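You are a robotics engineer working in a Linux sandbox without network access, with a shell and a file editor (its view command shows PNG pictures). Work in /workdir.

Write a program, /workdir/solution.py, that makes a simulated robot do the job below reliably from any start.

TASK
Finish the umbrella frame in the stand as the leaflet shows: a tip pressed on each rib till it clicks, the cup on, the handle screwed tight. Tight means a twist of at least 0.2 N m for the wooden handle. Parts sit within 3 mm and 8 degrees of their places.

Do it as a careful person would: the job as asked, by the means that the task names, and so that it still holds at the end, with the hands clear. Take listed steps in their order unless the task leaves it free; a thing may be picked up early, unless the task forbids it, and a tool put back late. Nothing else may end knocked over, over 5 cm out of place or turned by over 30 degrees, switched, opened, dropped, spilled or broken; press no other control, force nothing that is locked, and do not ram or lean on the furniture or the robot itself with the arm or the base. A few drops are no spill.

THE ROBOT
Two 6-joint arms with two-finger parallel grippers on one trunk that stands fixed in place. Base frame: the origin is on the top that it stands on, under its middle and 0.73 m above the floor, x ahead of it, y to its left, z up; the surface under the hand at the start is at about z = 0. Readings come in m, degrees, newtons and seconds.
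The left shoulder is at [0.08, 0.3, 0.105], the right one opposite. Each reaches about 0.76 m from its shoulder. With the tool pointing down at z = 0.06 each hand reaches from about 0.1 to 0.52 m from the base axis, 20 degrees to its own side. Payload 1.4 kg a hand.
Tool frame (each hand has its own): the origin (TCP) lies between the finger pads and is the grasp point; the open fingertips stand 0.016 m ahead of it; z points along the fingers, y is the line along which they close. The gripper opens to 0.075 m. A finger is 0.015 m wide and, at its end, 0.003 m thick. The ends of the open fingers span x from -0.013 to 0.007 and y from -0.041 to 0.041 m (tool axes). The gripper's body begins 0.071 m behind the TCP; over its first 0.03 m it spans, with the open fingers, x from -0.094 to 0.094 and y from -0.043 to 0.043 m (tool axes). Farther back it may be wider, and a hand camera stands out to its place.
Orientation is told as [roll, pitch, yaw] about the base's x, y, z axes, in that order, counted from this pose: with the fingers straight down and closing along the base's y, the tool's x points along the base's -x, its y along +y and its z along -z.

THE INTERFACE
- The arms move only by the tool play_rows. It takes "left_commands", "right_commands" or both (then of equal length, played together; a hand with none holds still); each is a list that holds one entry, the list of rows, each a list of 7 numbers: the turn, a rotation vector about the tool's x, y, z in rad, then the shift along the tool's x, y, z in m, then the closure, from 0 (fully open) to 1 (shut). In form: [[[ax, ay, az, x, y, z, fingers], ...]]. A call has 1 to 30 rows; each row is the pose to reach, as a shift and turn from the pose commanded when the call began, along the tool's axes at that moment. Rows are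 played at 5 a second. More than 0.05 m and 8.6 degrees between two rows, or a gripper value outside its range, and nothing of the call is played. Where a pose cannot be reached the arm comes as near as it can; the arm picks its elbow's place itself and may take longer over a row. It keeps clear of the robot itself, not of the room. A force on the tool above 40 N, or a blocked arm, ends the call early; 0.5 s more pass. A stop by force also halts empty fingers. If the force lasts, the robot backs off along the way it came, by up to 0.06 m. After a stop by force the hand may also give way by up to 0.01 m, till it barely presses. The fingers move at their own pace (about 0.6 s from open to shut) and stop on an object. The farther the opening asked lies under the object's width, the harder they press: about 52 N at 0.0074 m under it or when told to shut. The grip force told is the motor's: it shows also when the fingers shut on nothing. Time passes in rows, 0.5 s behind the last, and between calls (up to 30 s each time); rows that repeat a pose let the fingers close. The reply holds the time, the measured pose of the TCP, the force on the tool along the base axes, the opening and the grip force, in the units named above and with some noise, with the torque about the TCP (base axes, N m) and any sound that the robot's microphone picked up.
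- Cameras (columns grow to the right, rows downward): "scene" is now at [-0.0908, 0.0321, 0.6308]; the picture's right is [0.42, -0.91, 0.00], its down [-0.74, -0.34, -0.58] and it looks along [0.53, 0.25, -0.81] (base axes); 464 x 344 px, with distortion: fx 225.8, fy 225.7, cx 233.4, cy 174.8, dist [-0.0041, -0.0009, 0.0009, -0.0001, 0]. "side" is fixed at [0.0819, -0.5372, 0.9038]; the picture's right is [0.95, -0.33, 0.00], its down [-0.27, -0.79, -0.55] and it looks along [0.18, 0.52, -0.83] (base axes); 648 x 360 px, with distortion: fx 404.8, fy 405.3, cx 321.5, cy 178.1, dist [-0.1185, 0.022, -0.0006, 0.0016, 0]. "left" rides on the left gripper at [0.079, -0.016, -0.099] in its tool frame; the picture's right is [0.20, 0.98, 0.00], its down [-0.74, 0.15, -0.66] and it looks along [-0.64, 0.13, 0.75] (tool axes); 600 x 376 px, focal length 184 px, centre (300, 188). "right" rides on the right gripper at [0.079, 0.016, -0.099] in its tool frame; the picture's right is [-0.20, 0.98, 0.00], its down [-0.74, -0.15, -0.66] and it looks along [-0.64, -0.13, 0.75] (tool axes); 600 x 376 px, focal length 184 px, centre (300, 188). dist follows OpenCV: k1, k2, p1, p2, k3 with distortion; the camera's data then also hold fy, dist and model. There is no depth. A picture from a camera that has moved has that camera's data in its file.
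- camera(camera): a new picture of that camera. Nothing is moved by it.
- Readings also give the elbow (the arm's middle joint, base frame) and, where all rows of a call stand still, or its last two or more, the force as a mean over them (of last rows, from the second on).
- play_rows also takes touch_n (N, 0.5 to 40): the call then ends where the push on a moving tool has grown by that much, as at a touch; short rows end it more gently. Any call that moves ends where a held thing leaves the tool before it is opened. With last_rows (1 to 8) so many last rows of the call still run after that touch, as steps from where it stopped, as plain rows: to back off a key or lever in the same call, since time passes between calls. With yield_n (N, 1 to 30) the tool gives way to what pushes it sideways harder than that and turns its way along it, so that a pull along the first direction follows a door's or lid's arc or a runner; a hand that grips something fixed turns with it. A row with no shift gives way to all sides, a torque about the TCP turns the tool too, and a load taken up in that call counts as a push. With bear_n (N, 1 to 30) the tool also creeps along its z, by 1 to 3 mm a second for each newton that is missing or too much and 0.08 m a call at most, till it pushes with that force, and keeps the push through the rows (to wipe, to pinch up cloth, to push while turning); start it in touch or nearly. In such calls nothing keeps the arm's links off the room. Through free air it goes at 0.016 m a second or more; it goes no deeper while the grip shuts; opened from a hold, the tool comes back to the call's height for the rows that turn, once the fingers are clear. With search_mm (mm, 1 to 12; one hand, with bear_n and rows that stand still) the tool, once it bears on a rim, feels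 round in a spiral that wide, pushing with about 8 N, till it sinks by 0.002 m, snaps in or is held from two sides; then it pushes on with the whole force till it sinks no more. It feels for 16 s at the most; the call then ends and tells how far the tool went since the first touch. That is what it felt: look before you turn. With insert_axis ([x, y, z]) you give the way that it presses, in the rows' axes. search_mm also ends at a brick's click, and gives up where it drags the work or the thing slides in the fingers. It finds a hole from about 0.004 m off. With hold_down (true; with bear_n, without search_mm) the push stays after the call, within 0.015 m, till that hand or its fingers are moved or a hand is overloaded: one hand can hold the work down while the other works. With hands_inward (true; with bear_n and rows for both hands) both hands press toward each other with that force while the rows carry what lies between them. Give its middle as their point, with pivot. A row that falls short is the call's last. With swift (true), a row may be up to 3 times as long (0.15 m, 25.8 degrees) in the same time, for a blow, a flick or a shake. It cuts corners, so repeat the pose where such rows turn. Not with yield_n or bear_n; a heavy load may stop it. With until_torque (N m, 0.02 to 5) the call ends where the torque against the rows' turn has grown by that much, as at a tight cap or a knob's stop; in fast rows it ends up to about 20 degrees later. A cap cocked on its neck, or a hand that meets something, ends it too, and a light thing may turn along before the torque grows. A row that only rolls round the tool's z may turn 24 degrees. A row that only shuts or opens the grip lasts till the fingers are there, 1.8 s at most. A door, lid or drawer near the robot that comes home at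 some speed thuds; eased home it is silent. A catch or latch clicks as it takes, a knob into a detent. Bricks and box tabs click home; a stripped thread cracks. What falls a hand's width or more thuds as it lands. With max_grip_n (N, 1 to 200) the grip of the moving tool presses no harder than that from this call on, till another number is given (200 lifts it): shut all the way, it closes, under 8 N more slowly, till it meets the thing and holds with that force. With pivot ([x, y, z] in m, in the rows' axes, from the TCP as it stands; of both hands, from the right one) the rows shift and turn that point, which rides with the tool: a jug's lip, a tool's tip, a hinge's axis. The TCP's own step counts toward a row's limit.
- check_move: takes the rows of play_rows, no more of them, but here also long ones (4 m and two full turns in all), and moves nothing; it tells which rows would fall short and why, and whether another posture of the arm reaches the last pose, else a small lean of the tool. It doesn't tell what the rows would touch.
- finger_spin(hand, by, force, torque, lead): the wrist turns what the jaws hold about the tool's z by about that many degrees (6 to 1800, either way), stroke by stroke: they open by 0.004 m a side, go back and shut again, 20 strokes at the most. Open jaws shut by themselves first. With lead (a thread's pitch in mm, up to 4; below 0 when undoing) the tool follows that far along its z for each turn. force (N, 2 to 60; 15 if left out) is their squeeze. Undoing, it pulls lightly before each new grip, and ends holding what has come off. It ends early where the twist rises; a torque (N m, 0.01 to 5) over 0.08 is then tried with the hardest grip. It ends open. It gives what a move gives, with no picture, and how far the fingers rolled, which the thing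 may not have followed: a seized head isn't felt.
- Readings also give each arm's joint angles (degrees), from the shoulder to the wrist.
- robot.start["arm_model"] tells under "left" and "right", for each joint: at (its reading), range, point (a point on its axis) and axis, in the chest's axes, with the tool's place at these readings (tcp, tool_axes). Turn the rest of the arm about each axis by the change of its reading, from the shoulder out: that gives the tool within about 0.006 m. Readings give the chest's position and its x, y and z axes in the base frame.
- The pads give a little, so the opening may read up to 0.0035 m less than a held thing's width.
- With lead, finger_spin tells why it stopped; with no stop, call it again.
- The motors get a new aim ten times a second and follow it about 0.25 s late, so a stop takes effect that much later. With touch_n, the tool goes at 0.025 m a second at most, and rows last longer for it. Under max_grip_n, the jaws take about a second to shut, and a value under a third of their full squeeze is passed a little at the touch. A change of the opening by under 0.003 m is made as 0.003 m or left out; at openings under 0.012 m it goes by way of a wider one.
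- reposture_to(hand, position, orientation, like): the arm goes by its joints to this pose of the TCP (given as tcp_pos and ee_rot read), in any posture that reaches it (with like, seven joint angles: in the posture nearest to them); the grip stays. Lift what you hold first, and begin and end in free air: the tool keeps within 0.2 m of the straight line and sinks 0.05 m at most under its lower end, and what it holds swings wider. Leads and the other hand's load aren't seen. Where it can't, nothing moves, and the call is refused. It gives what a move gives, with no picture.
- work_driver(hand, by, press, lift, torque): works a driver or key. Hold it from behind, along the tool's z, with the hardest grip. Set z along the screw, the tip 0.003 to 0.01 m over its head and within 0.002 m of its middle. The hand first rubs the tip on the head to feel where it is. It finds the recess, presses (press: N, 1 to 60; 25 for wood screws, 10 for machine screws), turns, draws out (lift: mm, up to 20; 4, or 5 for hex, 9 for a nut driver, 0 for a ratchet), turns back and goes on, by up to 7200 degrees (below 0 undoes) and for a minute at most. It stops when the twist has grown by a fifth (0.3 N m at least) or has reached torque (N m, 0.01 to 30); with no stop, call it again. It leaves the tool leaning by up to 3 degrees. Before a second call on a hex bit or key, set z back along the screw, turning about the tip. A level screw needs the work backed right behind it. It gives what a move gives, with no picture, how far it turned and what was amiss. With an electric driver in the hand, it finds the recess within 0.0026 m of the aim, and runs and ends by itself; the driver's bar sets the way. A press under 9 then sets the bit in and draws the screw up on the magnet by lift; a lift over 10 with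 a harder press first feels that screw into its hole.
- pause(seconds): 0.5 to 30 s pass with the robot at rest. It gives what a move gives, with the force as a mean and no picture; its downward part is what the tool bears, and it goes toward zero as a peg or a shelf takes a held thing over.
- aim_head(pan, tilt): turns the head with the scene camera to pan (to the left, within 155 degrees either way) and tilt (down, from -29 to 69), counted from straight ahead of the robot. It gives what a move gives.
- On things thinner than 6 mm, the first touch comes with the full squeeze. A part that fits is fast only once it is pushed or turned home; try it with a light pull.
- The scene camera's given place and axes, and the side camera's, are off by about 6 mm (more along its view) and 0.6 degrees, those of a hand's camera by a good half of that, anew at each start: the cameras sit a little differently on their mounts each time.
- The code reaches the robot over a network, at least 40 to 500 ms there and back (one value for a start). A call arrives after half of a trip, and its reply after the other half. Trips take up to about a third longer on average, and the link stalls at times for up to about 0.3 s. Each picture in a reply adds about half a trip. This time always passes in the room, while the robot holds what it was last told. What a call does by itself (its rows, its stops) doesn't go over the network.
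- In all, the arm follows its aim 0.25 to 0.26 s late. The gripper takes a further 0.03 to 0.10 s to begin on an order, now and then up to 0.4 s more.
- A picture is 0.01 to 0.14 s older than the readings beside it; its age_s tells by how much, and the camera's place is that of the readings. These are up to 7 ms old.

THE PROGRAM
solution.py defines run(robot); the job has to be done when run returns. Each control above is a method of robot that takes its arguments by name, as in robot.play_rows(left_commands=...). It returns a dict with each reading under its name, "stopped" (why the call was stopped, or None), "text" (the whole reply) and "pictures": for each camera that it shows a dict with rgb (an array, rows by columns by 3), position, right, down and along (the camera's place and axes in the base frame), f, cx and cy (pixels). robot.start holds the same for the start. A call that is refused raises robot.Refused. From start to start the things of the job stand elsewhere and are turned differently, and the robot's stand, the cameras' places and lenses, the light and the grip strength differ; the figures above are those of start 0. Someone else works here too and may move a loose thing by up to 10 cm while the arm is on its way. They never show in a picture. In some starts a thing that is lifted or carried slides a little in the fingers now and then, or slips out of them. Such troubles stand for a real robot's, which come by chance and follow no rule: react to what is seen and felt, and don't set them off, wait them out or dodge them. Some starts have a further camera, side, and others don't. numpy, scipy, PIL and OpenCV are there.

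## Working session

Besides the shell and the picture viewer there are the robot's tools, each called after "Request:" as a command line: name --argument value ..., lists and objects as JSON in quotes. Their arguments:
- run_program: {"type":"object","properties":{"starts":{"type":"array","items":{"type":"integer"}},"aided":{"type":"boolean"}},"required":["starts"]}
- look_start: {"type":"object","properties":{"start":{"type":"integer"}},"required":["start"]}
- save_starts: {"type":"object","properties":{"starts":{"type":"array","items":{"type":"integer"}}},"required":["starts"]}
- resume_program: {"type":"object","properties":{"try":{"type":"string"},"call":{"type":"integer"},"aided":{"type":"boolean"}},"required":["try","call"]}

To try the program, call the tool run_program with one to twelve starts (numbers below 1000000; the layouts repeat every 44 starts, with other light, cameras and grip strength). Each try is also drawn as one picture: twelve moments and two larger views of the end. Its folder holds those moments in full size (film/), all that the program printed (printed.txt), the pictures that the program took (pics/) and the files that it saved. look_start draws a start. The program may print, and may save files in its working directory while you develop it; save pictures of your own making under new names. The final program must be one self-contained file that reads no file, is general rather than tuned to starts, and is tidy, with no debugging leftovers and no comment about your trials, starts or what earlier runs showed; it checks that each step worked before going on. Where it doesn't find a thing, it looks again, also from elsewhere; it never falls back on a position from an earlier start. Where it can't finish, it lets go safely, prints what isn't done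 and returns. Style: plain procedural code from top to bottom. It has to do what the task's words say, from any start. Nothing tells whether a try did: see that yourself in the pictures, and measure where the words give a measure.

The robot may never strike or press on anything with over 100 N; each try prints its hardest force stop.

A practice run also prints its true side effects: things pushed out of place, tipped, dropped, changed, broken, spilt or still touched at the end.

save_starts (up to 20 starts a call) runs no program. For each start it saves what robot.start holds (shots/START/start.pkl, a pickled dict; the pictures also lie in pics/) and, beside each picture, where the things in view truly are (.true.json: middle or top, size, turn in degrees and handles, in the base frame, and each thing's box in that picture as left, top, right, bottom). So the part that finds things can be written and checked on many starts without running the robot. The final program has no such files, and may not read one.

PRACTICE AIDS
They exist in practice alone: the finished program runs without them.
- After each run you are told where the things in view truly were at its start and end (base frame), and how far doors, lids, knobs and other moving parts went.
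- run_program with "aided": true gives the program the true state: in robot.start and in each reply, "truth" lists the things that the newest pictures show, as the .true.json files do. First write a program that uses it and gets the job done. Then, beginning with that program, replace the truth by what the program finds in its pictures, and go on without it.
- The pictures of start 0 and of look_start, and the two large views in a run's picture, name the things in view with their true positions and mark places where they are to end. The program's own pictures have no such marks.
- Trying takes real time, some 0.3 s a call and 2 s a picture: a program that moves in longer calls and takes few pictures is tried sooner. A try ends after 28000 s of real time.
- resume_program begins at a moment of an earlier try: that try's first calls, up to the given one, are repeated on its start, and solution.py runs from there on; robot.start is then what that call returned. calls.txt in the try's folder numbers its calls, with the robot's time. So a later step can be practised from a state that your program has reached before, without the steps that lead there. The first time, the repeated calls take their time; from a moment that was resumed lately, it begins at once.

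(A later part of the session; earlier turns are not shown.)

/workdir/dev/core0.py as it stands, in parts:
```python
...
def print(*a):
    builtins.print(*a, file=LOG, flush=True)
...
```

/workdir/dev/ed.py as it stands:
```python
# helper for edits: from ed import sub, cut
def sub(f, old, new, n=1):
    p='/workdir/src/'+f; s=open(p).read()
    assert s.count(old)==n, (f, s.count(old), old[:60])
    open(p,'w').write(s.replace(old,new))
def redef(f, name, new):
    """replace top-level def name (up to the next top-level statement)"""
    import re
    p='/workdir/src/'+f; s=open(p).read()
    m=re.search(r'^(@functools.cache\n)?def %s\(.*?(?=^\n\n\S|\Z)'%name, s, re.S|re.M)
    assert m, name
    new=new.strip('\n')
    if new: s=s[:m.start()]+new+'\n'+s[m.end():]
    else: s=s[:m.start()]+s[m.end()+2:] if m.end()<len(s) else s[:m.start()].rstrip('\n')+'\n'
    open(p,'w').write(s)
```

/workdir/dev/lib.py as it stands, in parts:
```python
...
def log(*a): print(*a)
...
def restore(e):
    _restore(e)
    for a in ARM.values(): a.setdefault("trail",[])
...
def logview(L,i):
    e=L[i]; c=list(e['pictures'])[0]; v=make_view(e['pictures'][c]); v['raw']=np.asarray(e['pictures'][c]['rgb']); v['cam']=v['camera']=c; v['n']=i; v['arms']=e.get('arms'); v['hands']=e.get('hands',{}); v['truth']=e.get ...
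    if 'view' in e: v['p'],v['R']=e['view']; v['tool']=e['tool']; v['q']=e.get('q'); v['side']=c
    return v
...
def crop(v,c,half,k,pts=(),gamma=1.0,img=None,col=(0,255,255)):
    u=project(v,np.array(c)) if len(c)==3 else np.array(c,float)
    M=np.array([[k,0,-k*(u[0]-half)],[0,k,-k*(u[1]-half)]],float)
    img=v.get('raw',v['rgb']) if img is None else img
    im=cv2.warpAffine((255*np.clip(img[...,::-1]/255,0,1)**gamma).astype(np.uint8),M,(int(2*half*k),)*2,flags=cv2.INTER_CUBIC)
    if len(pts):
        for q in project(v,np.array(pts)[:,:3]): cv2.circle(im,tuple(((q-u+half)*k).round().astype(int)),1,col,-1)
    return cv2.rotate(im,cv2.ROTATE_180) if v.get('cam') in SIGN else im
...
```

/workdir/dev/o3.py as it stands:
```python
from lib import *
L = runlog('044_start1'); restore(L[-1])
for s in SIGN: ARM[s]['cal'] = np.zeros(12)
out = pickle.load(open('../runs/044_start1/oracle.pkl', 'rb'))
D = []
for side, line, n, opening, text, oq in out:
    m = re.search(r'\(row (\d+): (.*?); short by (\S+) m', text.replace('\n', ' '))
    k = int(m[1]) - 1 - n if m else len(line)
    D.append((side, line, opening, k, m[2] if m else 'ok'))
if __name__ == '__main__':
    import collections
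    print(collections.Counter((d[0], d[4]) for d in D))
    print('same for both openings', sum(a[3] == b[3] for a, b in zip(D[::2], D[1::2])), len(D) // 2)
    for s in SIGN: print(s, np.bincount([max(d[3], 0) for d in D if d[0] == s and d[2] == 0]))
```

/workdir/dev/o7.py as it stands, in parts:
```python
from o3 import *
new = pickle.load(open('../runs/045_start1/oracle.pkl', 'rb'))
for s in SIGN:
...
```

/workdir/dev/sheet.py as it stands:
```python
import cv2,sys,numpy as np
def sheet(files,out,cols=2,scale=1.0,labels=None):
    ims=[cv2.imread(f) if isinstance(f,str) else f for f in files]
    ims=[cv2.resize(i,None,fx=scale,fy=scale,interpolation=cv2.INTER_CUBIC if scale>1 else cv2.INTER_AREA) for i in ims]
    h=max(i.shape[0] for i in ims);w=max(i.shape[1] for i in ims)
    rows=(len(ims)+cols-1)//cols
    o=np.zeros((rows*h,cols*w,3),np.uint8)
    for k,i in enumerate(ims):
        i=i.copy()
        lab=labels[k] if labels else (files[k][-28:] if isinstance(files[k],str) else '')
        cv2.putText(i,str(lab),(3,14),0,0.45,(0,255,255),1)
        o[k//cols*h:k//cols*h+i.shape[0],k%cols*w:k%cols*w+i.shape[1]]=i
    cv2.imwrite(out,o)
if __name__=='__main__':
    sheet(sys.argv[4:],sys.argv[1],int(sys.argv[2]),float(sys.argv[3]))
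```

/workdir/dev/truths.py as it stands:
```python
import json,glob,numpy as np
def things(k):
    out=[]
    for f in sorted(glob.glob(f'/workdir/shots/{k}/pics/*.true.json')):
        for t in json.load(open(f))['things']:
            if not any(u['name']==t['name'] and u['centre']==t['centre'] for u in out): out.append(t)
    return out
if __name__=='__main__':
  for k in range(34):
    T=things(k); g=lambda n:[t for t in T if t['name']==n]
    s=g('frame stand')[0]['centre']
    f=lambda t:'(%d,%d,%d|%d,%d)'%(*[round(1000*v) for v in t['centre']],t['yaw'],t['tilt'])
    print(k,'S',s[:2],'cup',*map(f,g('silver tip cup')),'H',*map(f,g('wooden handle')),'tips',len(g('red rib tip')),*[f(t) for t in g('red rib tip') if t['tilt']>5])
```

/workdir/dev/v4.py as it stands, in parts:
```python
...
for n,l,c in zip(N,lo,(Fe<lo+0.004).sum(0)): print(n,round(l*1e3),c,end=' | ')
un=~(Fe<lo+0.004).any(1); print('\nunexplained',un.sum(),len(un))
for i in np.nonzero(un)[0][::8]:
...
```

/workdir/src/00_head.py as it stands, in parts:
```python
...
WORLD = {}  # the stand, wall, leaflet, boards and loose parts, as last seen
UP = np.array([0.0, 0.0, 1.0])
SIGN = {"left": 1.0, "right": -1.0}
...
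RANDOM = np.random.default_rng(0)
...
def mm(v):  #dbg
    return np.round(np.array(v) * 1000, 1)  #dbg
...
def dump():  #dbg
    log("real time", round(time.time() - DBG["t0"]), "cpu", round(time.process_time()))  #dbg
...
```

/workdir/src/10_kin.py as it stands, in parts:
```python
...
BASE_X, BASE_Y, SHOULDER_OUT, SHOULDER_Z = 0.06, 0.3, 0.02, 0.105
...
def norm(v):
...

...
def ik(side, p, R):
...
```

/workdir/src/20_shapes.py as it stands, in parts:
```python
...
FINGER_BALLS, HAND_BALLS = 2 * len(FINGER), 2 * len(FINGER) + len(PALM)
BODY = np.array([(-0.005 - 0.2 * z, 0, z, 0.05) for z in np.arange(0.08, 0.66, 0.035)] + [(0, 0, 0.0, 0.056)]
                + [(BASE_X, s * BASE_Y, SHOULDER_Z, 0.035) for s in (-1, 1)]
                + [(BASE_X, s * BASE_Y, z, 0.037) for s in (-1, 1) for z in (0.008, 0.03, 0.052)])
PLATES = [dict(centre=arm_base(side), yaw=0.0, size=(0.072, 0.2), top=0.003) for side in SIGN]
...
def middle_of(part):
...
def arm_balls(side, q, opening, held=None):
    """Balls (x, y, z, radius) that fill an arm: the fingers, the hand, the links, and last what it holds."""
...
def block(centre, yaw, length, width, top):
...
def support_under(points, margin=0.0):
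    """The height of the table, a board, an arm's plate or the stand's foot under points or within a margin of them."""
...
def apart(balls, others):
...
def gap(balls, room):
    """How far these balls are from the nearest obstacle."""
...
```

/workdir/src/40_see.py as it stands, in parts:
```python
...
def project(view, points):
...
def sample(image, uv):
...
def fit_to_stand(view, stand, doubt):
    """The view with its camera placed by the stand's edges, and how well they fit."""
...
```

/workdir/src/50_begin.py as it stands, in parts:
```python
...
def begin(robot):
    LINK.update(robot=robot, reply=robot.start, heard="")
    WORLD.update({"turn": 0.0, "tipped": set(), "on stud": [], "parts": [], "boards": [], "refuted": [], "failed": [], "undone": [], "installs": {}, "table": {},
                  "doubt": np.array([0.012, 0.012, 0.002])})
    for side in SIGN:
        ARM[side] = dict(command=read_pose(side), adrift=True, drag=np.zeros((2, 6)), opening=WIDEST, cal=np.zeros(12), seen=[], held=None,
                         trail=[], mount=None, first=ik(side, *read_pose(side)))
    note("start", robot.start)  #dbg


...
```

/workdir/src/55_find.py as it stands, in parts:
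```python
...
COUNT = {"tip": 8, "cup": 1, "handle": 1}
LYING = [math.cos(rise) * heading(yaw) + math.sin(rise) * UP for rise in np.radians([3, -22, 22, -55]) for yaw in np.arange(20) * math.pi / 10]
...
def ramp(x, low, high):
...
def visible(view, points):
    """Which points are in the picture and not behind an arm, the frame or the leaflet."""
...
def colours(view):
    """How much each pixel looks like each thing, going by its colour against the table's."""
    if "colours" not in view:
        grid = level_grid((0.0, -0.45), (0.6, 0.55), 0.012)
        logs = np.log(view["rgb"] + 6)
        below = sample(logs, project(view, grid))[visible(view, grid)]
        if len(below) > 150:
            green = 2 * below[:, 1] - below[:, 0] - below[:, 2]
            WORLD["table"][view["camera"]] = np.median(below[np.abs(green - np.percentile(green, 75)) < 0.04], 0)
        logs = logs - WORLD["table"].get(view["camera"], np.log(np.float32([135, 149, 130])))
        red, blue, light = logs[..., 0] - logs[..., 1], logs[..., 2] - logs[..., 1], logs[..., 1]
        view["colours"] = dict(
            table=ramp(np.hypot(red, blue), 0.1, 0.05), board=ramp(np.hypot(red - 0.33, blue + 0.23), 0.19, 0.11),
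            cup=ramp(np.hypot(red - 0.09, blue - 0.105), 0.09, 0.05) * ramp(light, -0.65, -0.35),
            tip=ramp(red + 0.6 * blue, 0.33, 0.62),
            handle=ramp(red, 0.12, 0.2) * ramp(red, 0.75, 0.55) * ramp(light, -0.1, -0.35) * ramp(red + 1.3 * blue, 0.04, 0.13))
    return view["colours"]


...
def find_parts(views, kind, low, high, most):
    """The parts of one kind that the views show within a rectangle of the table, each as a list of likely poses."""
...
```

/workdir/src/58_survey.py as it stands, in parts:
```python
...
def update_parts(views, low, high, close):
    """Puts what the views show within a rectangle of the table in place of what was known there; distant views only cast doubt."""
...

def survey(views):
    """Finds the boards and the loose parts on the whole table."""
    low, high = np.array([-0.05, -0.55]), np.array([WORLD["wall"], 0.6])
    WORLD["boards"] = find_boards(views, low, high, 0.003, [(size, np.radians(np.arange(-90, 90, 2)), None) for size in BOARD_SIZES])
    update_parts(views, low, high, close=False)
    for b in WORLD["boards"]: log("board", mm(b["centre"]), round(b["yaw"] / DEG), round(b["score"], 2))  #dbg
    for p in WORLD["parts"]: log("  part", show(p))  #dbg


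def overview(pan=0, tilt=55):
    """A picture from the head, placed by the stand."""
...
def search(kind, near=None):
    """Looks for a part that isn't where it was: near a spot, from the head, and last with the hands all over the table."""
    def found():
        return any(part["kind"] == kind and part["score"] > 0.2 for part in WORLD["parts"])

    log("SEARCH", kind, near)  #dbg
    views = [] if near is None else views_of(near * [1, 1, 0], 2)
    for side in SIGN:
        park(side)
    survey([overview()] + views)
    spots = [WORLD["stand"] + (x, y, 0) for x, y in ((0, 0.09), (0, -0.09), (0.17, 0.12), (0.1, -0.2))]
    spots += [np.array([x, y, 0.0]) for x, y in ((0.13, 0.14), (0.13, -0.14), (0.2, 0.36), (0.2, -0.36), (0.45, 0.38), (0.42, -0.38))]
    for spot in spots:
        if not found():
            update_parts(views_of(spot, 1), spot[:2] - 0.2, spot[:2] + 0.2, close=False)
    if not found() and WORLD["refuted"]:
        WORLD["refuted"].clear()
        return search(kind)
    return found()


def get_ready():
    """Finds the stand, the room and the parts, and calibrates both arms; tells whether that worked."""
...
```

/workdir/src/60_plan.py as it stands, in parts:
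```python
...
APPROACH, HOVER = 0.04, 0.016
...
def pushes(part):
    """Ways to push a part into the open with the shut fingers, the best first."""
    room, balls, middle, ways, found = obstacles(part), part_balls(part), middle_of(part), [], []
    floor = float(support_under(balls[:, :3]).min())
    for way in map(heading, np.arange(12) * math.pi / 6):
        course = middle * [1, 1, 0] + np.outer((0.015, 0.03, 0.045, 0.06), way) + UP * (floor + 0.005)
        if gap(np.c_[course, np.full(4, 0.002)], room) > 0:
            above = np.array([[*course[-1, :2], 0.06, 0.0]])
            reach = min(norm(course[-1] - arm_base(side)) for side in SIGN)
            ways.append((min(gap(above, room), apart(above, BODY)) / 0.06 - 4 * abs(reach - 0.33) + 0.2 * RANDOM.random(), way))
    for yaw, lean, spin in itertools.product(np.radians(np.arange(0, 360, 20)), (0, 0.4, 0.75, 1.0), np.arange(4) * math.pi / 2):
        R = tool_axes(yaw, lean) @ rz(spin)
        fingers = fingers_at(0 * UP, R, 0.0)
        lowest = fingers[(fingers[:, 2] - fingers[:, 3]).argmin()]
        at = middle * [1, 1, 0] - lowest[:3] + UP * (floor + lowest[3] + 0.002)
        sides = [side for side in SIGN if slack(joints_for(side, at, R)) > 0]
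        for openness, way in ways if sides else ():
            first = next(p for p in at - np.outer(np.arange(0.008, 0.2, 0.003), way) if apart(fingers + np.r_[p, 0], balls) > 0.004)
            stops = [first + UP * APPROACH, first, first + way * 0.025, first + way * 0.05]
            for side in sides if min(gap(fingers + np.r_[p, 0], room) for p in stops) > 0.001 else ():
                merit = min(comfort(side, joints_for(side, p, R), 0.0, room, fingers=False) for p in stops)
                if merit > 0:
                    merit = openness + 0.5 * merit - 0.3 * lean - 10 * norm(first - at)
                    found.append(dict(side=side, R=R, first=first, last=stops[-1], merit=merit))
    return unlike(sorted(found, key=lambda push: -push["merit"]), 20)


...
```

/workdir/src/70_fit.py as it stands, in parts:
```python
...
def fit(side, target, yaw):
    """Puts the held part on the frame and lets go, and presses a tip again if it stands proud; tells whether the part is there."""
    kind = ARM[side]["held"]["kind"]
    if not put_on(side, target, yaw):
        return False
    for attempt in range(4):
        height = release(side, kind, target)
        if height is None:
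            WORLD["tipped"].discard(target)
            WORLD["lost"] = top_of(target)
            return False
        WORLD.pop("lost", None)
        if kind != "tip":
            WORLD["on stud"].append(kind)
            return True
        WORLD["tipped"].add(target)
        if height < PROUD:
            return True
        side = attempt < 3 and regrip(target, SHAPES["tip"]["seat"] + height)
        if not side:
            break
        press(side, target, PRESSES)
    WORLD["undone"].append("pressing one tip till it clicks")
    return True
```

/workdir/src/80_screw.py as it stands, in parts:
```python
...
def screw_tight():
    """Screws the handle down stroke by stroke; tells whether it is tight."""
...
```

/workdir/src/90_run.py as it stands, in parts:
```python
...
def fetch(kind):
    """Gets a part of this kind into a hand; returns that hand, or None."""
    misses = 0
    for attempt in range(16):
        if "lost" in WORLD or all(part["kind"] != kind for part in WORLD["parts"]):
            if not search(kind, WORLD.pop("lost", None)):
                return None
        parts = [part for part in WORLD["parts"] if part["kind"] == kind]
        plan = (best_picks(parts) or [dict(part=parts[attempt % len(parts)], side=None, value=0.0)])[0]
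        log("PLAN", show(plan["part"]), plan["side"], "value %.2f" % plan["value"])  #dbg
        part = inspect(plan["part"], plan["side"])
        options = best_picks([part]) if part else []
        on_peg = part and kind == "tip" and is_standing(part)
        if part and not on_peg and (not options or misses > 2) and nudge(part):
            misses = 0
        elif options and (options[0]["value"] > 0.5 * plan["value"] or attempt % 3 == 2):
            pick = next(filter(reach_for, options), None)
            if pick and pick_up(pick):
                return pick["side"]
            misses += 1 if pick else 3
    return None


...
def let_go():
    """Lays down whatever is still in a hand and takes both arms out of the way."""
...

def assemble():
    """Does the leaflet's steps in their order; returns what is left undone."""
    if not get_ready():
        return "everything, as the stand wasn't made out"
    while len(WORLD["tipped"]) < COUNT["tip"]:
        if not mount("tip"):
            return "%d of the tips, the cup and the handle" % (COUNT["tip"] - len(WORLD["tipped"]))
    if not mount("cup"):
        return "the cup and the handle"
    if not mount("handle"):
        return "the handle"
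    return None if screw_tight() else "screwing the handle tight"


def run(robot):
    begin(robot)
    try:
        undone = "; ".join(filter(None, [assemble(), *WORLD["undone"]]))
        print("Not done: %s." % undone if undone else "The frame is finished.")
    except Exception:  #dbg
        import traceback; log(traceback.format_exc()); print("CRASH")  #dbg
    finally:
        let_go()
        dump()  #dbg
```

```bash
cd /workdir/dev; P="PLAN|PICK|NUDGE|come down|STOP|between|Error|SEARCH|touch" ./sm2 047 1 0 2000 | head -60
```

```text
[0] PLAN tip [111. 274. 5.] yaw -90 s0.73 f0.00 err [-0.9 2.8 0.3] 85 left value 0.08
[10] PICK tip [111. 282. 5.] yaw -86 s0.55 f0.36 err [-1.1 10.3 0.3] 85 left m0.05 d0.05 skew 13 lean 67 open 21.4 back False
[15] PICK tip [111. 282. 5.] yaw -86 s0.55 f0.36 err [-1.1 10.3 0.3] 85 right m0.07 d0.03 skew 0 lean -52 open 19.6 back False
[26] STOP None ['right hand out of reach, approached as far as the arm can: row 3 (row 3:  the other arm; short by 0.005 m)']
[28] PLAN tip [111. 282. 5.] yaw -86 s0.55 f0.36 err [-1.1 10.3 0.3] 85 left value 0.01
[35] NUDGE tip [106. 282. 5.] yaw -92 s0.67 f0.45 err [-5.4 10.1 0.3] 85 right -0.26 [ -0. -50. 0.]
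[44] STOP None ["right hand out of reach, approached as far as the arm can: row 5 (row 5:  the robot's body; short by 0.004 m)"]
[47] PLAN tip [106. 242. 5.] yaw -92 s0.67 f0.45 err [-8.4 -7.9 0.3] 85 left value 0.19
[49] STOP stopped in row 3 (right hand): the arm was blocked (arm near the robot's body); the commanded pose is now the measured one []
[57] PICK tip [111. 258. 5.] yaw -86 s0.71 f0.50 err [-4. 8.9 0. ] 85 left m0.10 d0.10 skew 0 lean 61 open 19.6 back True
[62] PICK tip [111. 258. 5.] yaw -86 s0.71 f0.50 err [-4. 8.9 0. ] 85 left m0.06 d0.06 skew 13 lean 77 open 18.0 back True
[63] PICK tip [111. 258. 5.] yaw -86 s0.71 f0.50 err [-4. 8.9 0. ] 85 right m0.06 d0.03 skew 0 lean -51 open 16.1 back True
[71] touch 17.0 7.3 [4.1, -1.4, 10.6]
[72] touch 11.1 0.3 [4.2, -3.0, 13.0]
[73] come down True [ 0.2 -1.8 5. ] [-0.6, -7.2, 5.4]
[74] between: miss [-2.4 -1.3 -3.8]
[81] touch 16.1 7.7 [4.6, -0.6, 8.3]
[82] touch 11.1 0.4 [3.7, -2.0, 11.5]
[83] come down True [2.4 1.2 0.3] [1.4, -5.6, 5.3]
[84] between: miss [-4.5 -1.1 -2.1]
[90] STOP None ["right hand out of reach, approached as far as the arm can: row 10 (row 10:  the robot's body; short by 0.004 m)"]
[92] PLAN tip [111. 258. 5.] yaw -86 s0.71 f0.50 err [-2. 8.9 0. ] 85 left value 0.03
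[94] STOP stopped in row 7 (right hand): the arm was blocked (arm near the robot's body); the commanded pose is now the measured one []
[100] STOP None ["right hand out of reach, approached as far as the arm can: row 14 (row 14:  the robot's body; short by 0.01 m)"]
[105] PICK tip [108. 261. 5.] yaw -91 s0.53 f0.49 err [-4.4 11.3 0.2] 85 left m0.06 d0.06 skew -13 lean 56 open 24.8 back False
[109] PICK tip [108. 261. 5.] yaw -91 s0.53 f0.49 err [-4.4 11.3 0.2] 85 right m0.11 d0.05 skew -13 lean -46 open 21.7 back True
[111] PICK tip [108. 261. 5.] yaw -91 s0.53 f0.49 err [-4.4 11.3 0.2] 85 right m0.09 d0.00 skew 0 lean -42 open 16.1 back True
[116] PICK tip [108. 261. 5.] yaw -91 s0.53 f0.49 err [-4.4 11.3 0.2] 85 right m0.04 d0.00 skew 27 lean -41 open 23.1 back True
[119] STOP None ["right hand out of reach, approached as far as the arm can: row 9 (row 9:  the robot's body; short by 0.01 m)"]
[120] PICK tip [108. 261. 5.] yaw -91 s0.53 f0.49 err [-4.4 11.3 0.2] 85 left m0.01 d0.01 skew 13 lean 77 open 17.9 back False
[124] PLAN tip [108. 261. 5.] yaw -91 s0.53 f0.49 err [-4.4 11.3 0.2] 85 left value 0.02
[131] NUDGE tip [107. 258. 5.] yaw -91 s0.77 f0.45 err [-6.1 8. 0.2] 85 right -0.13 [ -0. -50. 0.]
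[140] touch 14.0 4.3 [2.1, -0.7, 4.7]
[141] touch 12.1 0.9 [3.6, -2.9, 8.0]
[142] come down True [-1. 2.4 4.6] [0.3, -5.4, 3.2]
[144] PLAN tip [107. 218. 5.] yaw -91 s0.77 f0.45 err [ -7.1 -25. 0.2] 85 left value 0.23
[157] STOP None ["right hand out of reach, approached as far as the arm can: row 5 (row 5:  the robot's body; short by 0.011 m)"]
[162] SEARCH tip [0.1066 0.2176 0.0052]
[182] PLAN tip [110. 247. 5.] yaw -90 s0.68 f0.00 err [-4.1 4.8 0.3] 85 left value 0.05
[192] PLAN tip [391. 17. 5.] yaw 36 s0.22 f0.00 err [ 100.3 -11.6 -180.8] 0 left value 0.23
[201] SEARCH tip [0.391 0.017 0.0052]
[211] PLAN tip [111. 246. 5.] yaw -90 s0.70 f0.00 err [-2.9 3.6 0.3] 85 left value 0.15
[224] PICK tip [110. 250. 5.] yaw -89 s0.61 f0.48 err [-3.8 7.9 0.1] 85 left m0.01 d0.01 skew 0 lean 62 open 19.6 back True
[229] PICK tip [110. 250. 5.] yaw -89 s0.61 f0.48 err [-3.8 7.9 0.1] 85 right m0.07 d0.00 skew 13 lean -39 open 18.7 back True
[231] PICK tip [110. 250. 5.] yaw -89 s0.61 f0.48 err [-3.8 7.9 0.1] 85 right m0.06 d0.00 skew 54 lean 59 open 45.1 back False
[239] touch 7.2 0.2 [3.5, -0.3, 9.2]
[240] come down True [1.3 0.5 4.2] [2.3, -2.4, 6.2]
[241] between: miss [-0.4 1.9 -0.2]
```

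```bash
cd /workdir/dev; cat > o8.py <<'EOF'
from o3 import *
new = pickle.load(open('../runs/045_start1/oracle.pkl', 'rb'))
plate = (np.array([block(PLATES[0]['centre'], 0.0, *PLATES[0]['size'], 0.003)]), np.array([[9, 9, 9, 0.]]))
def boxd(b):
    o = np.abs(b[:, :3] - [BASE_X, BASE_Y, -0.1]) - [0.036, 0.1, 0.103]
    return (np.linalg.norm(np.maximum(o, 0), axis=1) + np.minimum(o.max(1), 0) - b[:, 3]).min()
base = BODY[-3:]; sh = np.array([[BASE_X, BASE_Y, 0.105, 0.035]])
def feats(side, p, R):
    q = ik(side, p, R); b = arm_balls(side, q, 0.0)
    F, H = b[:FINGER_BALLS], b[FINGER_BALLS:HAND_BALLS]
    own = b[HAND_BALLS + 8:HAND_BALLS + 14] if side == 'left' else sh
    return [boxd(F), apart(F, base), apart(F, own), boxd(H), apart(H, base), apart(H, own), apart(b[HAND_BALLS:HAND_BALLS + 8], BODY)]
X = []; Y = []
for side, line, n, opening, text, oq in new:
    m = re.search(r'\(row (\d+): (.*?); short by (\S+) m', text.replace('\n', ' '))
    k = int(m[1]) - 1 - n if m else len(line)
    if 0 < k < len(line) and ik(side, *line[k]) is not None: X.append((side, feats(side, *line[k]), feats(side, *line[k - 1]), 'other' in m[2]))
for s in SIGN:
    A = np.array([x[1] for x in X if x[0] == s]); B = np.array([x[2] for x in X if x[0] == s])
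    print(s, len(A), 'least at the last free row', mm(B.min(0)), '10%', mm(np.percentile(B, 10, axis=0)))
    lim = np.percentile(B, 4, axis=0); e = (A - lim).min(1)
    print('  explained', mm(np.percentile(e, [10, 25, 50, 75, 90, 100])), np.bincount((A - lim).argmin(1)))
    print('  finger-plate at the boundary', np.sort(mm(A[:, 0]).round().astype(int)))
EOF
python3 o8.py
```

```text
left 67 least at the last free row [  0.7   6.2   8.7   9.6   5.1 -20.  -27.5] 10% [ 11.   30.8  17.5  40.9  25.9 -11.6  30.8]
  explained [-9.7 -2.5  1.3  5.3 10.2 19. ] [11  6 13  4  2 26  5]
  finger-plate at the boundary [ 0  1  3  3  4  6  9  9  9 10 10 11 12 12 12 13 14 16 17 17 18 18 18 18 20 20 23 24 24 26 26 26 27 28 28 29 31 33 34 36 36 38 42 49 49 50 51 52 53 53 56 57 57 58 63 64 64 65 66 67 68 69 73 77 77 78
 83]
right 81 least at the last free row [ -0.3   7.7  17.9  32.9  13.7  -3.7 -31.4] 10% [ 2.3 22.7 30.4 45.7 25.9  6.1 15.3]
  explained [-5.8 -1.6  4.8 12.6 15.7 24.4] [40  6  4  9 11  3  8]
  finger-plate at the boundary [-1  0  0  0  0  1  1  2  2  2  2  2  2  2  3  4  4  6  8  8  8  9  9 10 11 11 11 11 11 11 12 12 12 12 12 12 12 12 13 13 14 14 14 14 14 14 15 15 16 16 16 16 18 18 18 19 19 19 20 20 20 21 21 22 22 26
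 28 31 31 32 33 34 38 38 42 42 47 48 51 56 62]
```

```bash
cd /workdir/dev; cat someone.py; grep -c "LOST" ../runs/0[34]*/log.txt | grep -v ":0"; cat ../src/80_screw.py
```

```text
import sys, pickle, glob, numpy as np
for run in sys.argv[1:]:
    try: L = pickle.load(open(run + "/log.pkl", "rb"))
    except Exception as e: continue
    known = []  # name, centre, idx
    tcp = None
    trail = []
    for i, e in enumerate(L):
        if "left_tcp_pos" in e: trail.append((i, np.array(e["left_tcp_pos"]), np.array(e["right_tcp_pos"])))
        for t in e.get("truth", []):
            c = np.array(t["centre"])
            same = [k for k in known if k[0] == t["name"] and np.linalg.norm(k[1] - c) < 0.012]
            if same:
                same[0][1] = c; same[0][2] = i
            else:
                near = min([min(np.linalg.norm(a - c), np.linalg.norm(b - c)) for j, a, b in trail[-3:]] or [9])
                n = sum(k[0] == t["name"] for k in known)
                if i > 3 and near > 0.06 and c[2] < 0.15 and (t["name"] != "red rib tip" or i > 50):
                    print(run, i, t["name"], c, "hand", round(near, 2), [(k[1].tolist(), k[2]) for k in known if k[0] == t["name"] and np.linalg.norm(k[1] - c) < 0.11][:2])
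                known.append([t["name"], c, i])
    del L
../runs/035_start14/log.txt:1
../runs/035_start15/log.txt:1
../runs/035_start3/log.txt:1
../runs/035_start8/log.txt:2
../runs/037_start14/log.txt:1
../runs/038_start18/log.txt:1
../runs/039_start31/log.txt:1
../runs/039_start33/log.txt:1


# ---------------------------------------------------------------- screwing the handle tight

# The torque readings include up to 0.15 N m of the joints' friction, so they have to show well over the 0.2 N m asked for.
TIGHT, TIGHT_ENOUGH = 0.46, 0.36


def round_handle(side, lean, yaws):
    """Joint values that keep the pads on either side of the handle under these headings of the hand."""
    axis = tool_axes(0, lean)[2]
    held = dict(kind="handle", axis=axis, base=PAD_POINT / 2 - axis * SHAPES["handle"]["grip"][0])
    return [joints_for(side, *over(held, "stud", yaw, SHAPES["handle"]["seat"] + 0.004)) for yaw in yaws]


def stroke_plans():
    """Arm, lean and first and last heading for turning the handle, the best first: a long stroke with a steep hand."""
    room, plans = obstacles("stud"), []
    for side, lean in itertools.product(SIGN, np.radians([30, 35, 40, 45, 55, 65, 75])):
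        yaws = yaw_of(WORLD["stand"] - arm_base(side)) + np.radians(np.arange(50, -51, -5))
        free = [comfort(side, q, WIDEST, room) > 0.2 for q in round_handle(side, lean, yaws)]
        runs = [[yaw for yaw, _ in run] for is_free, run in itertools.groupby(zip(yaws, free), lambda pair: pair[1]) if is_free]
        plans += [(run[0] - run[-1] - 1.5 * lean, side, lean, run[0], run[-1]) for run in runs if len(run) > 6]
    return [plan[1:] for plan in sorted(plans, reverse=True)]


def swing(side, lean, start, end, **options):
    """Swings the hand round the handle from one heading to another; tells whether it got there."""
    points = led(side, round_handle(side, lean, np.linspace(start, end, 2 + int(abs(end - start) / (7 * DEG)))))[1::2]
    return play(side, through(side, points + points[-1:]), **options)


def stroke(side, lean, start, end):
    """Turns the handle clockwise, in small steps once it resists; tells the greatest twist that was felt, or None for empty fingers."""
    if grip(side, 0.0, max_grip_n=30) < 0.02:
        return None
    yaw = end if swing(side, lean, start, end, until_torque=0.15) else end + angle_between(tool(side)[1][:, 1], heading(end + math.pi / 2))
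    twist = LINK["reply"][side + "_moment"][2]
    log("   stroke", round((start - yaw) / DEG), twist, LINK["reply"][side + "_grip_width"], truth("handle", UP))  #dbg
    while yaw > end + 3 * DEG and twist < TIGHT and swing(side, lean, yaw, yaw - 3 * DEG, max_grip_n=200):
        yaw, twist = yaw - 3 * DEG, max(twist, LINK["reply"][side + "_moment"][2])
        log("      step", LINK["reply"][side + "_moment"], truth("handle", UP))  #dbg
    ease_off(side)
    grip(side, 0.056)
    anchor(side)
    swing(side, lean, yaw, start)
    return twist


def screw_tight():
    """Screws the handle down stroke by stroke; tells whether it is tight."""
    for side, lean, start, end in stroke_plans()[:6]:
        log("SCREW", side, round(lean / DEG), round(start / DEG), round(end / DEG))  #dbg
        middle = (start + end) / 2
        sweep = round_handle(side, lean, (middle, start, middle, end))
        p, R = true_pose(side, sweep[0])
        away = p - 0.04 * heading(middle) - UP * 0.005
        if not (park(OTHER[side]) and slack(joints_for(side, away, R)) > 0 and travel(side, joints_for(side, away, R), WIDEST, sweep)):
            continue
        twists = []
        if slide(side, p, R) and swing(side, lean, middle, start):
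            while len(twists) * (start - end) < 7 * 2 * math.pi and not is_tight(twists):
                twist = stroke(side, lean, start, end)
                if twist is None:
                    break
                twists.append(twist)
        grip(side, WIDEST)
        swing(side, lean, start, middle)
        slide(side, away, R)
        view = look_at_stand(side)
        if is_tight(twists) and (not view or sits(view, "handle", "stud")[0] < 0.0025):
            print("Handle tightened; the twist read %.2f N m." % max(twists))
            return True
    return False


def is_tight(twists):
    """Whether the last stroke reached the full twist, or the last two enough of it before the pads slipped."""
    return bool(twists) and twists[-1] >= TIGHT or len(twists) > 1 and min(twists[-2:]) >= TIGHT_ENOUGH
```

```bash
cd /workdir/dev; grep -h "HEARD" ../runs/0[34]*/log.txt | sed -E 's/^\[[^]]*\] *//' | cut -c1-90 | sort | uniq -c | sort -rn | head; python3 someone.py ../runs/039_* ../runs/043_* | cut -c1-170 | head -30; du -sh ../runs; df -h /workdir | tail -1
```

```text
    365 HEARD snap
      3 HEARD thud, thud
      3 HEARD thud
../runs/039_start31 635 red rib tip [0.178 0.13  0.005] hand 0.08 [([0.244, 0.048, 0.006], 294), ([0.244, 0.047, 0.024], 295)]
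../runs/039_start31 846 wooden handle [ 0.242 -0.393  0.015] hand 0.29 []
../runs/039_start31 847 wooden handle [ 0.112 -0.388  0.015] hand 0.38 []
../runs/039_start33 463 red rib tip [0.478 0.036 0.005] hand 0.22 []
../runs/043_start26 655 silver tip cup [ 0.288 -0.229  0.008] hand 0.08 [([0.356, -0.239, 0.008], 654)]
12G	../runs
/dev/vda        252G   14G   68G  17% /
```

```bash
cd /workdir/dev; P="PLAN|PICK|NUDGE|come down|STOP|between|Error|SEARCH|again|LOST|===" ./sm2 043 26 630 760 | head -30; python3 someone.py ../runs/03[5678]_* | cut -c1-170 | head -30
```

```text
[640] STOP stopped in row 7 (left hand): the arm was blocked; the commanded pose is now the measured one []
[646] === MOUNTED tip 3
[646] PLAN cup [ 360. -238. 8.] yaw 0 tilt 0 s0.33 f0.00 err [-0. 0.5 0. ] 0 right value 1.01
[653] PICK cup [ 356. -239. 8.] yaw -172 tilt 0 s0.42 f0.30 err [-3.8 -0.3 -0.3] 0 right m1.01 d1.01 skew 0 lean 40 open 60.0 back True
[656] again cup [ 352. -242. 2.] yaw -168 tilt 0 s0.42 f0.30 err [ 60. -13.5 -6.3] 0 [0.04] moved [-4.2 -3.2 -6. ]
[657] PLAN cup [ 356. -239. 8.] yaw -172 tilt 0 s0.42 f0.30 err [ 64.2 -10.3 -0.3] 0 right value 1.01
[663] SEARCH cup [ 0.3562 -0.2386 0.0077]
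[679] PLAN cup [397. 79. 22.] yaw 0 tilt 0 s0.28 f0.00 err [104.8 307.6 14. ] 0 None value 0.00
[685] SEARCH cup [0.3968 0.0793 0.022 ]
[695] PLAN cup [ 290. -225. 8.] yaw 0 tilt 0 s0.51 f0.00 err [-2. 3.3 0. ] 0 right value 1.01
[701] PICK cup [ 288. -228. 8.] yaw -64 tilt 1 s0.54 f0.39 err [-4.1 0.5 -0.4] 0 right m1.01 d1.01 skew 0 lean 40 open 60.0 back True
[704] again cup [ 288. -228. 8.] yaw -63 tilt 1 s0.54 f0.39 err [-3.8 0.4 -0.1] 0 [0.4] moved [ 0.3 -0.1 0.3]
[709] come down True [-2.4 0.4 0.7] [-5.3, -3.2, 11.0]
[710] again cup [ 288. -228. 8.] yaw 16 tilt 0 s0.54 f0.39 err [-4.1 0.6 -0.3] 0 [0.49] moved [-0.3 0.3 -0.2]
[710] between: miss [ 1.2 1.6 -0.8]
[739] === MOUNTED cup stud
[739] PLAN handle [510. -10. 15.] yaw 72 s0.67 f0.00 err [-2. -6.7 -0.3] 87 left value 0.65
[749] PICK handle [508. -5. 15.] yaw 79 s0.64 f0.38 err [-3.6 -1.9 -0.3] 87 left m0.78 d0.78 skew 0 lean 52 open 52.0 back True
[754] again handle [507. -6. 15.] yaw 79 s0.64 f0.38 err [-5.1 -2.6 -0.4] 87 [0.42] moved [-1.4 -0.7 0. ]
[758] again handle [507. -6. 15.] yaw 79 s0.64 f0.38 err [-4.8 -2.7 -0.4] 87 [0.42] moved [ 0.3 -0.1 -0. ]
[758] between: miss [ 1.3 -0.2 -1.5]
../runs/035_start14 427 red rib tip [ 0.392 -0.017  0.041] hand 0.2 []
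../runs/035_start15 313 red rib tip [ 0.466 -0.206  0.021] hand 0.2 []
../runs/035_start15 314 red rib tip [ 0.423 -0.181  0.005] hand 0.18 [([0.466, -0.206, 0.021], 313)]
../runs/035_start3 334 red rib tip [0.596 0.089 0.005] hand 0.33 []
../runs/035_start8 388 red rib tip [0.458 0.049 0.005] hand 0.12 []
../runs/035_start8 458 red rib tip [ 0.509 -0.089  0.005] hand 0.25 []
../runs/037_start0 265 red rib tip [0.465 0.028 0.005] hand 0.08 [([0.538, 0.03, 0.005], 265), ([0.443, 0.071, 0.005], 264)]
../runs/037_start12 290 red rib tip [ 0.367 -0.08   0.005] hand 0.07 [([0.326, -0.069, 0.005], 289)]
../runs/037_start12 291 red rib tip [ 0.377 -0.091  0.005] hand 0.08 [([0.326, -0.069, 0.005], 289), ([0.367, -0.08, 0.005], 290)]
../runs/037_start12 292 red rib tip [ 0.395 -0.102  0.005] hand 0.1 [([0.326, -0.069, 0.005], 289), ([0.367, -0.08, 0.005], 290)]
../runs/037_start25 446 red rib tip [0.307 0.349 0.005] hand 0.08 [([0.353, 0.353, 0.008], 344), ([0.262, 0.251, 0.026], 62)]
../runs/037_start9 926 red rib tip [ 0.335 -0.052  0.052] hand 0.14 [([0.238, -0.079, 0.05], 723)]
../runs/038_start17 360 red rib tip [0.541 0.517 0.005] hand 0.1 [([0.46, 0.467, 0.005], 358), ([0.496, 0.495, 0.006], 359)]
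../runs/038_start18 121 red rib tip [0.153 0.479 0.006] hand 0.26 []
```

```bash
cd /workdir/dev; cat > c1.py <<'EOF'
from lib import *
import gc
rows = []
for run in sorted(glob.glob('/workdir/runs/03[5789]_*') + glob.glob('/workdir/runs/043_*')):
    try: L = pickle.load(open(run + '/log.pkl', 'rb'))
    except Exception: continue
    res = {'scene': [], 'hand': []}
    for i, e in enumerate(L[:-1]):
        if not e['tag'].startswith('picture') or i < 45 or 'truth' not in e: continue
        cup = [t for t in e['truth'] if t['name'] == 'silver tip cup' and t['centre'][2] < 0.03]
        st = [t for t in L[0]['truth'] if t['name'] == 'frame stand']
        cam = list(e['pictures'])[0]
        if not cup or not st or len(res['scene' if cam == 'scene' else 'hand']) > 2: continue
        restore(L[i + 1])
        if 'leaflet' not in WORLD: continue
        v = logview(L, i)
        if cam == 'scene': v, _ = fit_to_stand(v, WORLD['stand'], (0.007, 0.011))
        c = np.array(cup[0]['centre']) + WORLD['stand'] - np.array(st[0]['centre']) * [1, 1, 0]
        if cam != 'scene' and (norm(c - v['p']) > 0.3 or 'view' not in e): continue
        pts = c + UP * 0.008 + 0.011 * np.array(LYING[:20])
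        if not visible(v, pts).all(): continue
        col = colours(v); l = sample(np.log(v['rgb'] + 6) - WORLD['table'][cam], project(v, pts))
        res['scene' if cam == 'scene' else 'hand'].append(np.r_[np.median(np.c_[l[:, 0] - l[:, 1], l[:, 2] - l[:, 1], l[:, 1]], 0), sample(col['cup'], project(v, pts)).mean()])
    for k, r in res.items():
        for x in r: rows.append((os.path.basename(run), k, *x))
    del L; gc.collect()
pickle.dump(rows, open('cupcol.pkl', 'wb'))
EOF
time python3 c1.py; python3 - <<'EOF'
import pickle, numpy as np
rows = pickle.load(open('/workdir/dev/cupcol.pkl', 'rb'))
for k in ('scene', 'hand'):
    A = np.array([r[2:] for r in rows if r[1] == k]); print(k, len(A)); print(np.percentile(A, [0, 5, 25, 50, 75, 95, 100], axis=0).round(2).T)
print([(r[0], r[1], np.round(r[2:], 2).tolist()) for r in sorted(rows, key=lambda r: r[-1])[:14]])
EOF
```

```text
scene 59
[[ 0.03  0.04  0.1   0.1   0.11  0.11  0.12]
 [ 0.04  0.07  0.1   0.11  0.12  0.14  0.16]
 [-0.06 -0.03  0.12  0.26  0.35  0.48  0.68]
 [ 0.44  0.65  0.88  1.    1.    1.    1.  ]]
hand 107
[[ 0.01  0.04  0.09  0.1   0.11  0.12  0.15]
 [ 0.01  0.06  0.09  0.1   0.11  0.15  0.17]
 [-0.81 -0.41 -0.03  0.11  0.27  0.49  0.69]
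 [ 0.    0.38  0.83  1.    1.    1.    1.  ]]
[('043_start75', 'hand', [0.10999999940395355, 0.09000000357627869, -0.7900000214576721, 0.0]), ('043_start31', 'hand', [0.11999999731779099, 0.07999999821186066, -0.8100000023841858, 0.019999999552965164]), ('035_start7', 'hand', [0.019999999552965164, 0.17000000178813934, -0.1599999964237213, 0.10999999940395355]), ('038_start19', 'hand', [0.009999999776482582, 0.009999999776482582, -0.10999999940395355, 0.14000000059604645]), ('035_start7', 'hand', [0.019999999552965164, 0.1599999964237213, -0.03999999910593033, 0.15000000596046448]), ('037_start14', 'hand', [0.09000000357627869, 0.05999999865889549, -0.5099999904632568, 0.3700000047683716]), ('039_start27', 'hand', [0.03999999910593033, 0.03999999910593033, 0.10999999940395355, 0.38999998569488525]), ('039_start29', 'hand', [0.029999999329447746, 0.05000000074505806, 0.03999999910593033, 0.4000000059604645]), ('037_start14', 'hand', [0.07000000029802322, 0.07000000029802322, -0.41999998688697815, 0.4000000059604645]), ('035_start7', 'hand', [0.029999999329447746, 0.14000000059604645, -0.20000000298023224, 0.4300000071525574]), ('037_start9', 'scene', [0.03999999910593033, 0.03999999910593033, -0.05000000074505806, 0.4399999976158142]), ('043_start26', 'hand', [0.03999999910593033, 0.1599999964237213, 0.019999999552965164, 0.44999998807907104]), ('037_start9', 'scene', [0.03999999910593033, 0.03999999910593033, -0.05999999865889549, 0.44999998807907104]), ('038_start19', 'hand', [0.07999999821186066, 0.05000000074505806, -0.019999999552965164, 0.49000000953674316])]
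real	0m21.937s
user	0m31.109s
sys	0m1.135s
```

```bash
cd /workdir/dev; cat > c2.py <<'EOF'
from lib import *
import lib, gc
def variants(v):
    logs = np.log(v["rgb"] + 6) - WORLD["table"][v["camera"]]
    red, blue, light = logs[..., 0] - logs[..., 1], logs[..., 2] - logs[..., 1], logs[..., 1]
    return [ramp(np.hypot(red - 0.09, blue - 0.105), 0.09, 0.05) * ramp(light, -0.65, -0.35),
            ramp(np.hypot(red + blue - 0.2, 0.65 * (red - blue + 0.045)), 0.135, 0.075) * ramp(light, -0.65, -0.35),
            ramp(np.hypot(red + blue - 0.2, 0.65 * (red - blue + 0.045)), 0.15, 0.09) * ramp(light, -0.55, -0.25),
            ramp(np.hypot(red + blue - 0.2, 0.65 * (red - blue + 0.045)), 0.15, 0.09) * ramp(light, -0.4, -0.15)]
if not os.path.exists('cupviews.pkl'):
    out = []
    for run in sorted(glob.glob('/workdir/runs/03[5789]_*') + glob.glob('/workdir/runs/043_*')):
        try: L = pickle.load(open(run + '/log.pkl', 'rb'))
        except Exception: continue
        st = [t for t in L[0]['truth'] if t['name'] == 'frame stand']
        ii = [i for i, e in enumerate(L[:-1]) if e['tag'] == 'picture scene' and i > 40][:1]
        for i in ii:
            cup = [t for t in L[i]['truth'] if t['name'] == 'silver tip cup']
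            restore(L[i + 1]); v = logview(L, i); v, _ = fit_to_stand(v, WORLD['stand'], (0.007, 0.011))
            if cup and st: out.append((os.path.basename(run), {k: x for k, x in v.items() if k not in ('raw', 'truth')}, L[i + 1]['state'], np.array(cup[0]['centre']) + WORLD['stand'] - np.array(st[0]['centre']) * [1, 1, 0]))
        del L; gc.collect()
    pickle.dump(out, open('cupviews.pkl', 'wb'))
res = []
for name, v, state, c in pickle.load(open('cupviews.pkl', 'rb')):
    restore({'state': state}); colours(v); r = []
    for m in variants(v):
        v['colours']['cup'] = m.astype(np.float32)
        f = find_parts([v], 'cup', np.array([-0.05, -0.55]), np.array([WORLD["wall"], 0.6]), 3)
        t = [p[0]['score'] for p in f if norm((middle_of(p[0]) - c)[:2]) < 0.025]; o = [p[0]['score'] for p in f if norm((middle_of(p[0]) - c)[:2]) >= 0.025]
        r += [max(t + [0]), max(o + [0])]
    res.append(r)
    if min(np.subtract(r[::2], r[1::2])) < 0.3: print(name, np.round(r, 2))
print(np.round(np.mean(res, 0), 2), len(res))
EOF
time python3 c2.py
```

```text
Traceback (most recent call last):
  File "/workdir/dev/c2.py", line 28, in <module>
    f = find_parts([v], 'cup', np.array([-0.05, -0.55]), np.array([WORLD["wall"], 0.6]), 3)
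  File "/workdir/src/55_find.py", line 201, in find_parts
    grid[..., 2] = support_under(grid) + {"tip": 0.006, "cup": 0.016, "handle": 0.015}[kind]
                   ~~~~~~~~~~~~~^^^^^^
  File "/workdir/src/20_shapes.py", line 150, in support_under
    height = np.maximum(height, board["top"] * ((np.abs(local[..., :2]) - np.array(board["size"]) / 2).max(-1) < margin))
                                ~~~~~^^^^^^^
KeyError: 'top'

real	0m9.853s
user	0m8.963s
sys	0m0.991s
```

```bash
cd /workdir/dev; sed -i "s/    restore({'state': state}); colours(v); r = \[\]/    restore({'state': state}); colours(v); r = []\n    for b in WORLD['boards']: b['top'] = BOARD_TOP/" c2.py; time python3 c2.py
```

```text
035_start1 [0.44 0.   0.44 0.29 0.39 0.   0.43 0.  ]
035_start14 [0.5  0.26 0.52 0.   0.56 0.   0.55 0.  ]
035_start15 [0.55 0.3  0.55 0.3  0.51 0.3  0.52 0.28]
035_start25 [0.51 0.   0.51 0.   0.47 0.27 0.49 0.  ]
035_start3 [0.6  0.32 0.6  0.32 0.57 0.31 0.59 0.31]
035_start8 [0.36 0.   0.   0.   0.34 0.   0.34 0.  ]
037_start1 [0.42 0.   0.43 0.31 0.37 0.   0.41 0.  ]
037_start11 [0.56 0.29 0.57 0.29 0.54 0.25 0.55 0.  ]
037_start12 [0.56 0.26 0.56 0.   0.52 0.   0.54 0.  ]
037_start13 [0.54 0.26 0.54 0.29 0.49 0.3  0.5  0.31]
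037_start14 [0.51 0.26 0.53 0.   0.55 0.   0.55 0.  ]
037_start25 [0.51 0.   0.52 0.   0.47 0.26 0.49 0.  ]
037_start9 [0.5  0.   0.53 0.27 0.56 0.   0.56 0.  ]
038_start14 [0.52 0.27 0.55 0.27 0.57 0.   0.57 0.  ]
038_start18 [0.53 0.   0.53 0.28 0.49 0.   0.5  0.  ]
038_start19 [0.   0.   0.   0.26 0.   0.3  0.   0.  ]
038_start20 [0.58 0.   0.58 0.27 0.55 0.28 0.55 0.  ]
038_start21 [0.51 0.29 0.5  0.29 0.47 0.26 0.51 0.  ]
039_start18 [0.53 0.26 0.53 0.29 0.48 0.   0.5  0.  ]
039_start23 [0.59 0.   0.58 0.   0.55 0.25 0.57 0.  ]
039_start28 [0.42 0.27 0.44 0.27 0.4  0.27 0.41 0.  ]
039_start29 [0.49 0.   0.5  0.28 0.42 0.28 0.47 0.  ]
043_start1 [0.44 0.   0.44 0.3  0.38 0.   0.43 0.  ]
043_start45 [0.56 0.   0.56 0.   0.54 0.29 0.55 0.  ]
[0.52 0.09 0.52 0.13 0.51 0.1  0.52 0.02] 40
real	2m52.526s
user	3m8.690s
sys	0m0.227s
```

```bash
cd /workdir; cat > /tmp/e.py <<'EOF'
import sys; sys.path.insert(0,'/workdir/dev')
from ed import sub, redef
sub('55_find.py', '''            cup=ramp(np.hypot(red - 0.09, blue - 0.105), 0.09, 0.05) * ramp(light, -0.65, -0.35),
''', '''            cup=ramp(np.hypot(red + blue - 0.2, 0.65 * (red - blue + 0.045)), 0.15, 0.09) * ramp(light + shade, -0.4, -0.15),
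''')
sub('55_find.py', '''        view["colours"] = dict(
''', '''        shade = 0.25 if view["camera"] in SIGN else 0.0  # a hand darkens the cup that it looks at
        view["colours"] = dict(
''')
sub('60_plan.py', '''            ways.append((min(gap(above, room), apart(above, BODY)) / 0.06 - 4 * abs(reach - 0.33) + 0.2 * RANDOM.random(), way))
''', '''            openness = min(gap(above, room), apart(above, BODY)) / 0.06 - 0.3 * (support_under(course[-1], 0.03) > floor)
            ways.append((openness - 4 * abs(reach - 0.33) + 0.2 * RANDOM.random(), way))
''')
sub('60_plan.py', "stops = [first + UP * APPROACH, first, first + way * 0.025, first + way * 0.05]", "stops = [first + UP * APPROACH, first, first + way * 0.03, first + way * 0.06]")
sub('90_run.py', "for attempt in range(16):", "for attempt in range(30):")
EOF
python3 /tmp/e.py; cd dev; cat > c3.py <<'EOF'
from lib import *
ims = []
for name, v, state, c in pickle.load(open('cupviews.pkl', 'rb')):
    if name not in ('038_start19', '035_start8', '039_start26', '039_start28'): continue
    restore({'state': state}); m = colours(v)['cup']; print(name, mm(c))
    ims.append(np.vstack([crop(v, c, 25, 6), crop(v, c, 25, 6, img=np.dstack([m * 255] * 3))]))
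cv2.imwrite('a.png', np.hstack(ims))
EOF
python3 c3.py
```

```text
035_start8 [516.1 138.9   8. ]
038_start19 [482.4  29.5   8. ]
039_start26 [ 360.1 -238.2    8. ]
039_start28 [ 257.9 -100.2   15. ]
```

View /workdir/dev/a.png

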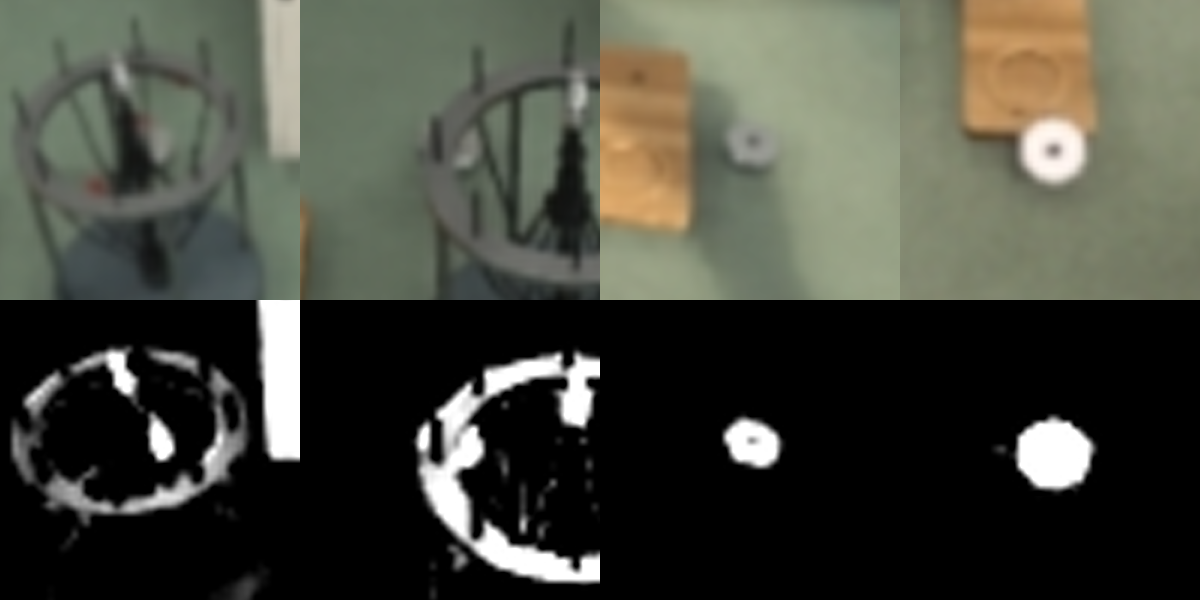

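```bash
cd /workdir; cat > /tmp/e.py <<'EOF'
import sys; sys.path.insert(0,'/workdir/dev')
from ed import sub, redef
redef('90_run.py', 'assemble', '''
def assemble():
    """Does the leaflet's steps in their order, as far as they work."""
    steps = ["tip"] * COUNT["tip"] + ["cup", "handle"]
    WORLD["tight"] = get_ready() and all(map(mount, steps)) and screw_tight()


def left_undone():
    missing = ["%d of the tips" % (COUNT["tip"] - len(WORLD["tipped"]))] if len(WORLD["tipped"]) < COUNT["tip"] else []
    missing += ["pressing the tip on rib %d till it clicks" % rib for rib in WORLD["proud"]]
    missing += ["the " + kind for kind in ("cup", "handle") if kind not in WORLD["on stud"]]
    return missing + ([] if WORLD["tight"] else ["screwing the handle tight"])
''')
redef('90_run.py', 'run', '''
def run(robot):
    begin(robot)
    try:
        assemble()
    except robot.Refused as refusal:
        print("The robot refused a move:", refusal)
    except Exception:  #dbg
        import traceback; log(traceback.format_exc()); print("CRASH")  #dbg
    finally:
        let_go()
        print("Not done: %s." % "; ".join(left_undone()) if left_undone() else "The frame is finished.")
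        dump()  #dbg
''')
sub('70_fit.py', '''    WORLD["undone"].append("pressing one tip till it clicks")
''', '''    WORLD["proud"].append(target)
''')
sub('50_begin.py', '''    WORLD.update({"turn": 0.0, "tipped": set(), "on stud": [], "parts": [], "boards": [], "refuted": [], "failed": [], "undone": [], "installs": {}, "table": {},
                  "doubt": np.array([0.012, 0.012, 0.002])})
''', '''    WORLD.update({"turn": 0.0, "doubt": np.array([0.012, 0.012, 0.002]), "table": {}, "boards": [], "parts": [], "refuted": [],
                  "failed": [], "installs": {}, "tipped": set(), "proud": [], "on stud": [], "tight": False})
''')
sub('58_survey.py', '''def survey(views):
    """Finds the boards and the loose parts on the whole table."""
''', '''def survey(views, beyond=0.0):
    """Finds the boards and the loose parts on the table in front of the robot, the parts also this far beyond its sides."""
''')
sub('58_survey.py', '''    update_parts(views, low, high, close=False)
    for b in''', '''    update_parts(views, low - (beyond / 3, beyond), high + (0, beyond), close=False)
    for b in''')
sub('58_survey.py', "    survey([overview()] + views)\n", "    survey([overview()] + views, beyond=0.15)\n")
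EOF
python3 /tmp/e.py; python3 dev/build.py dev
```

```text
2284 lines
```

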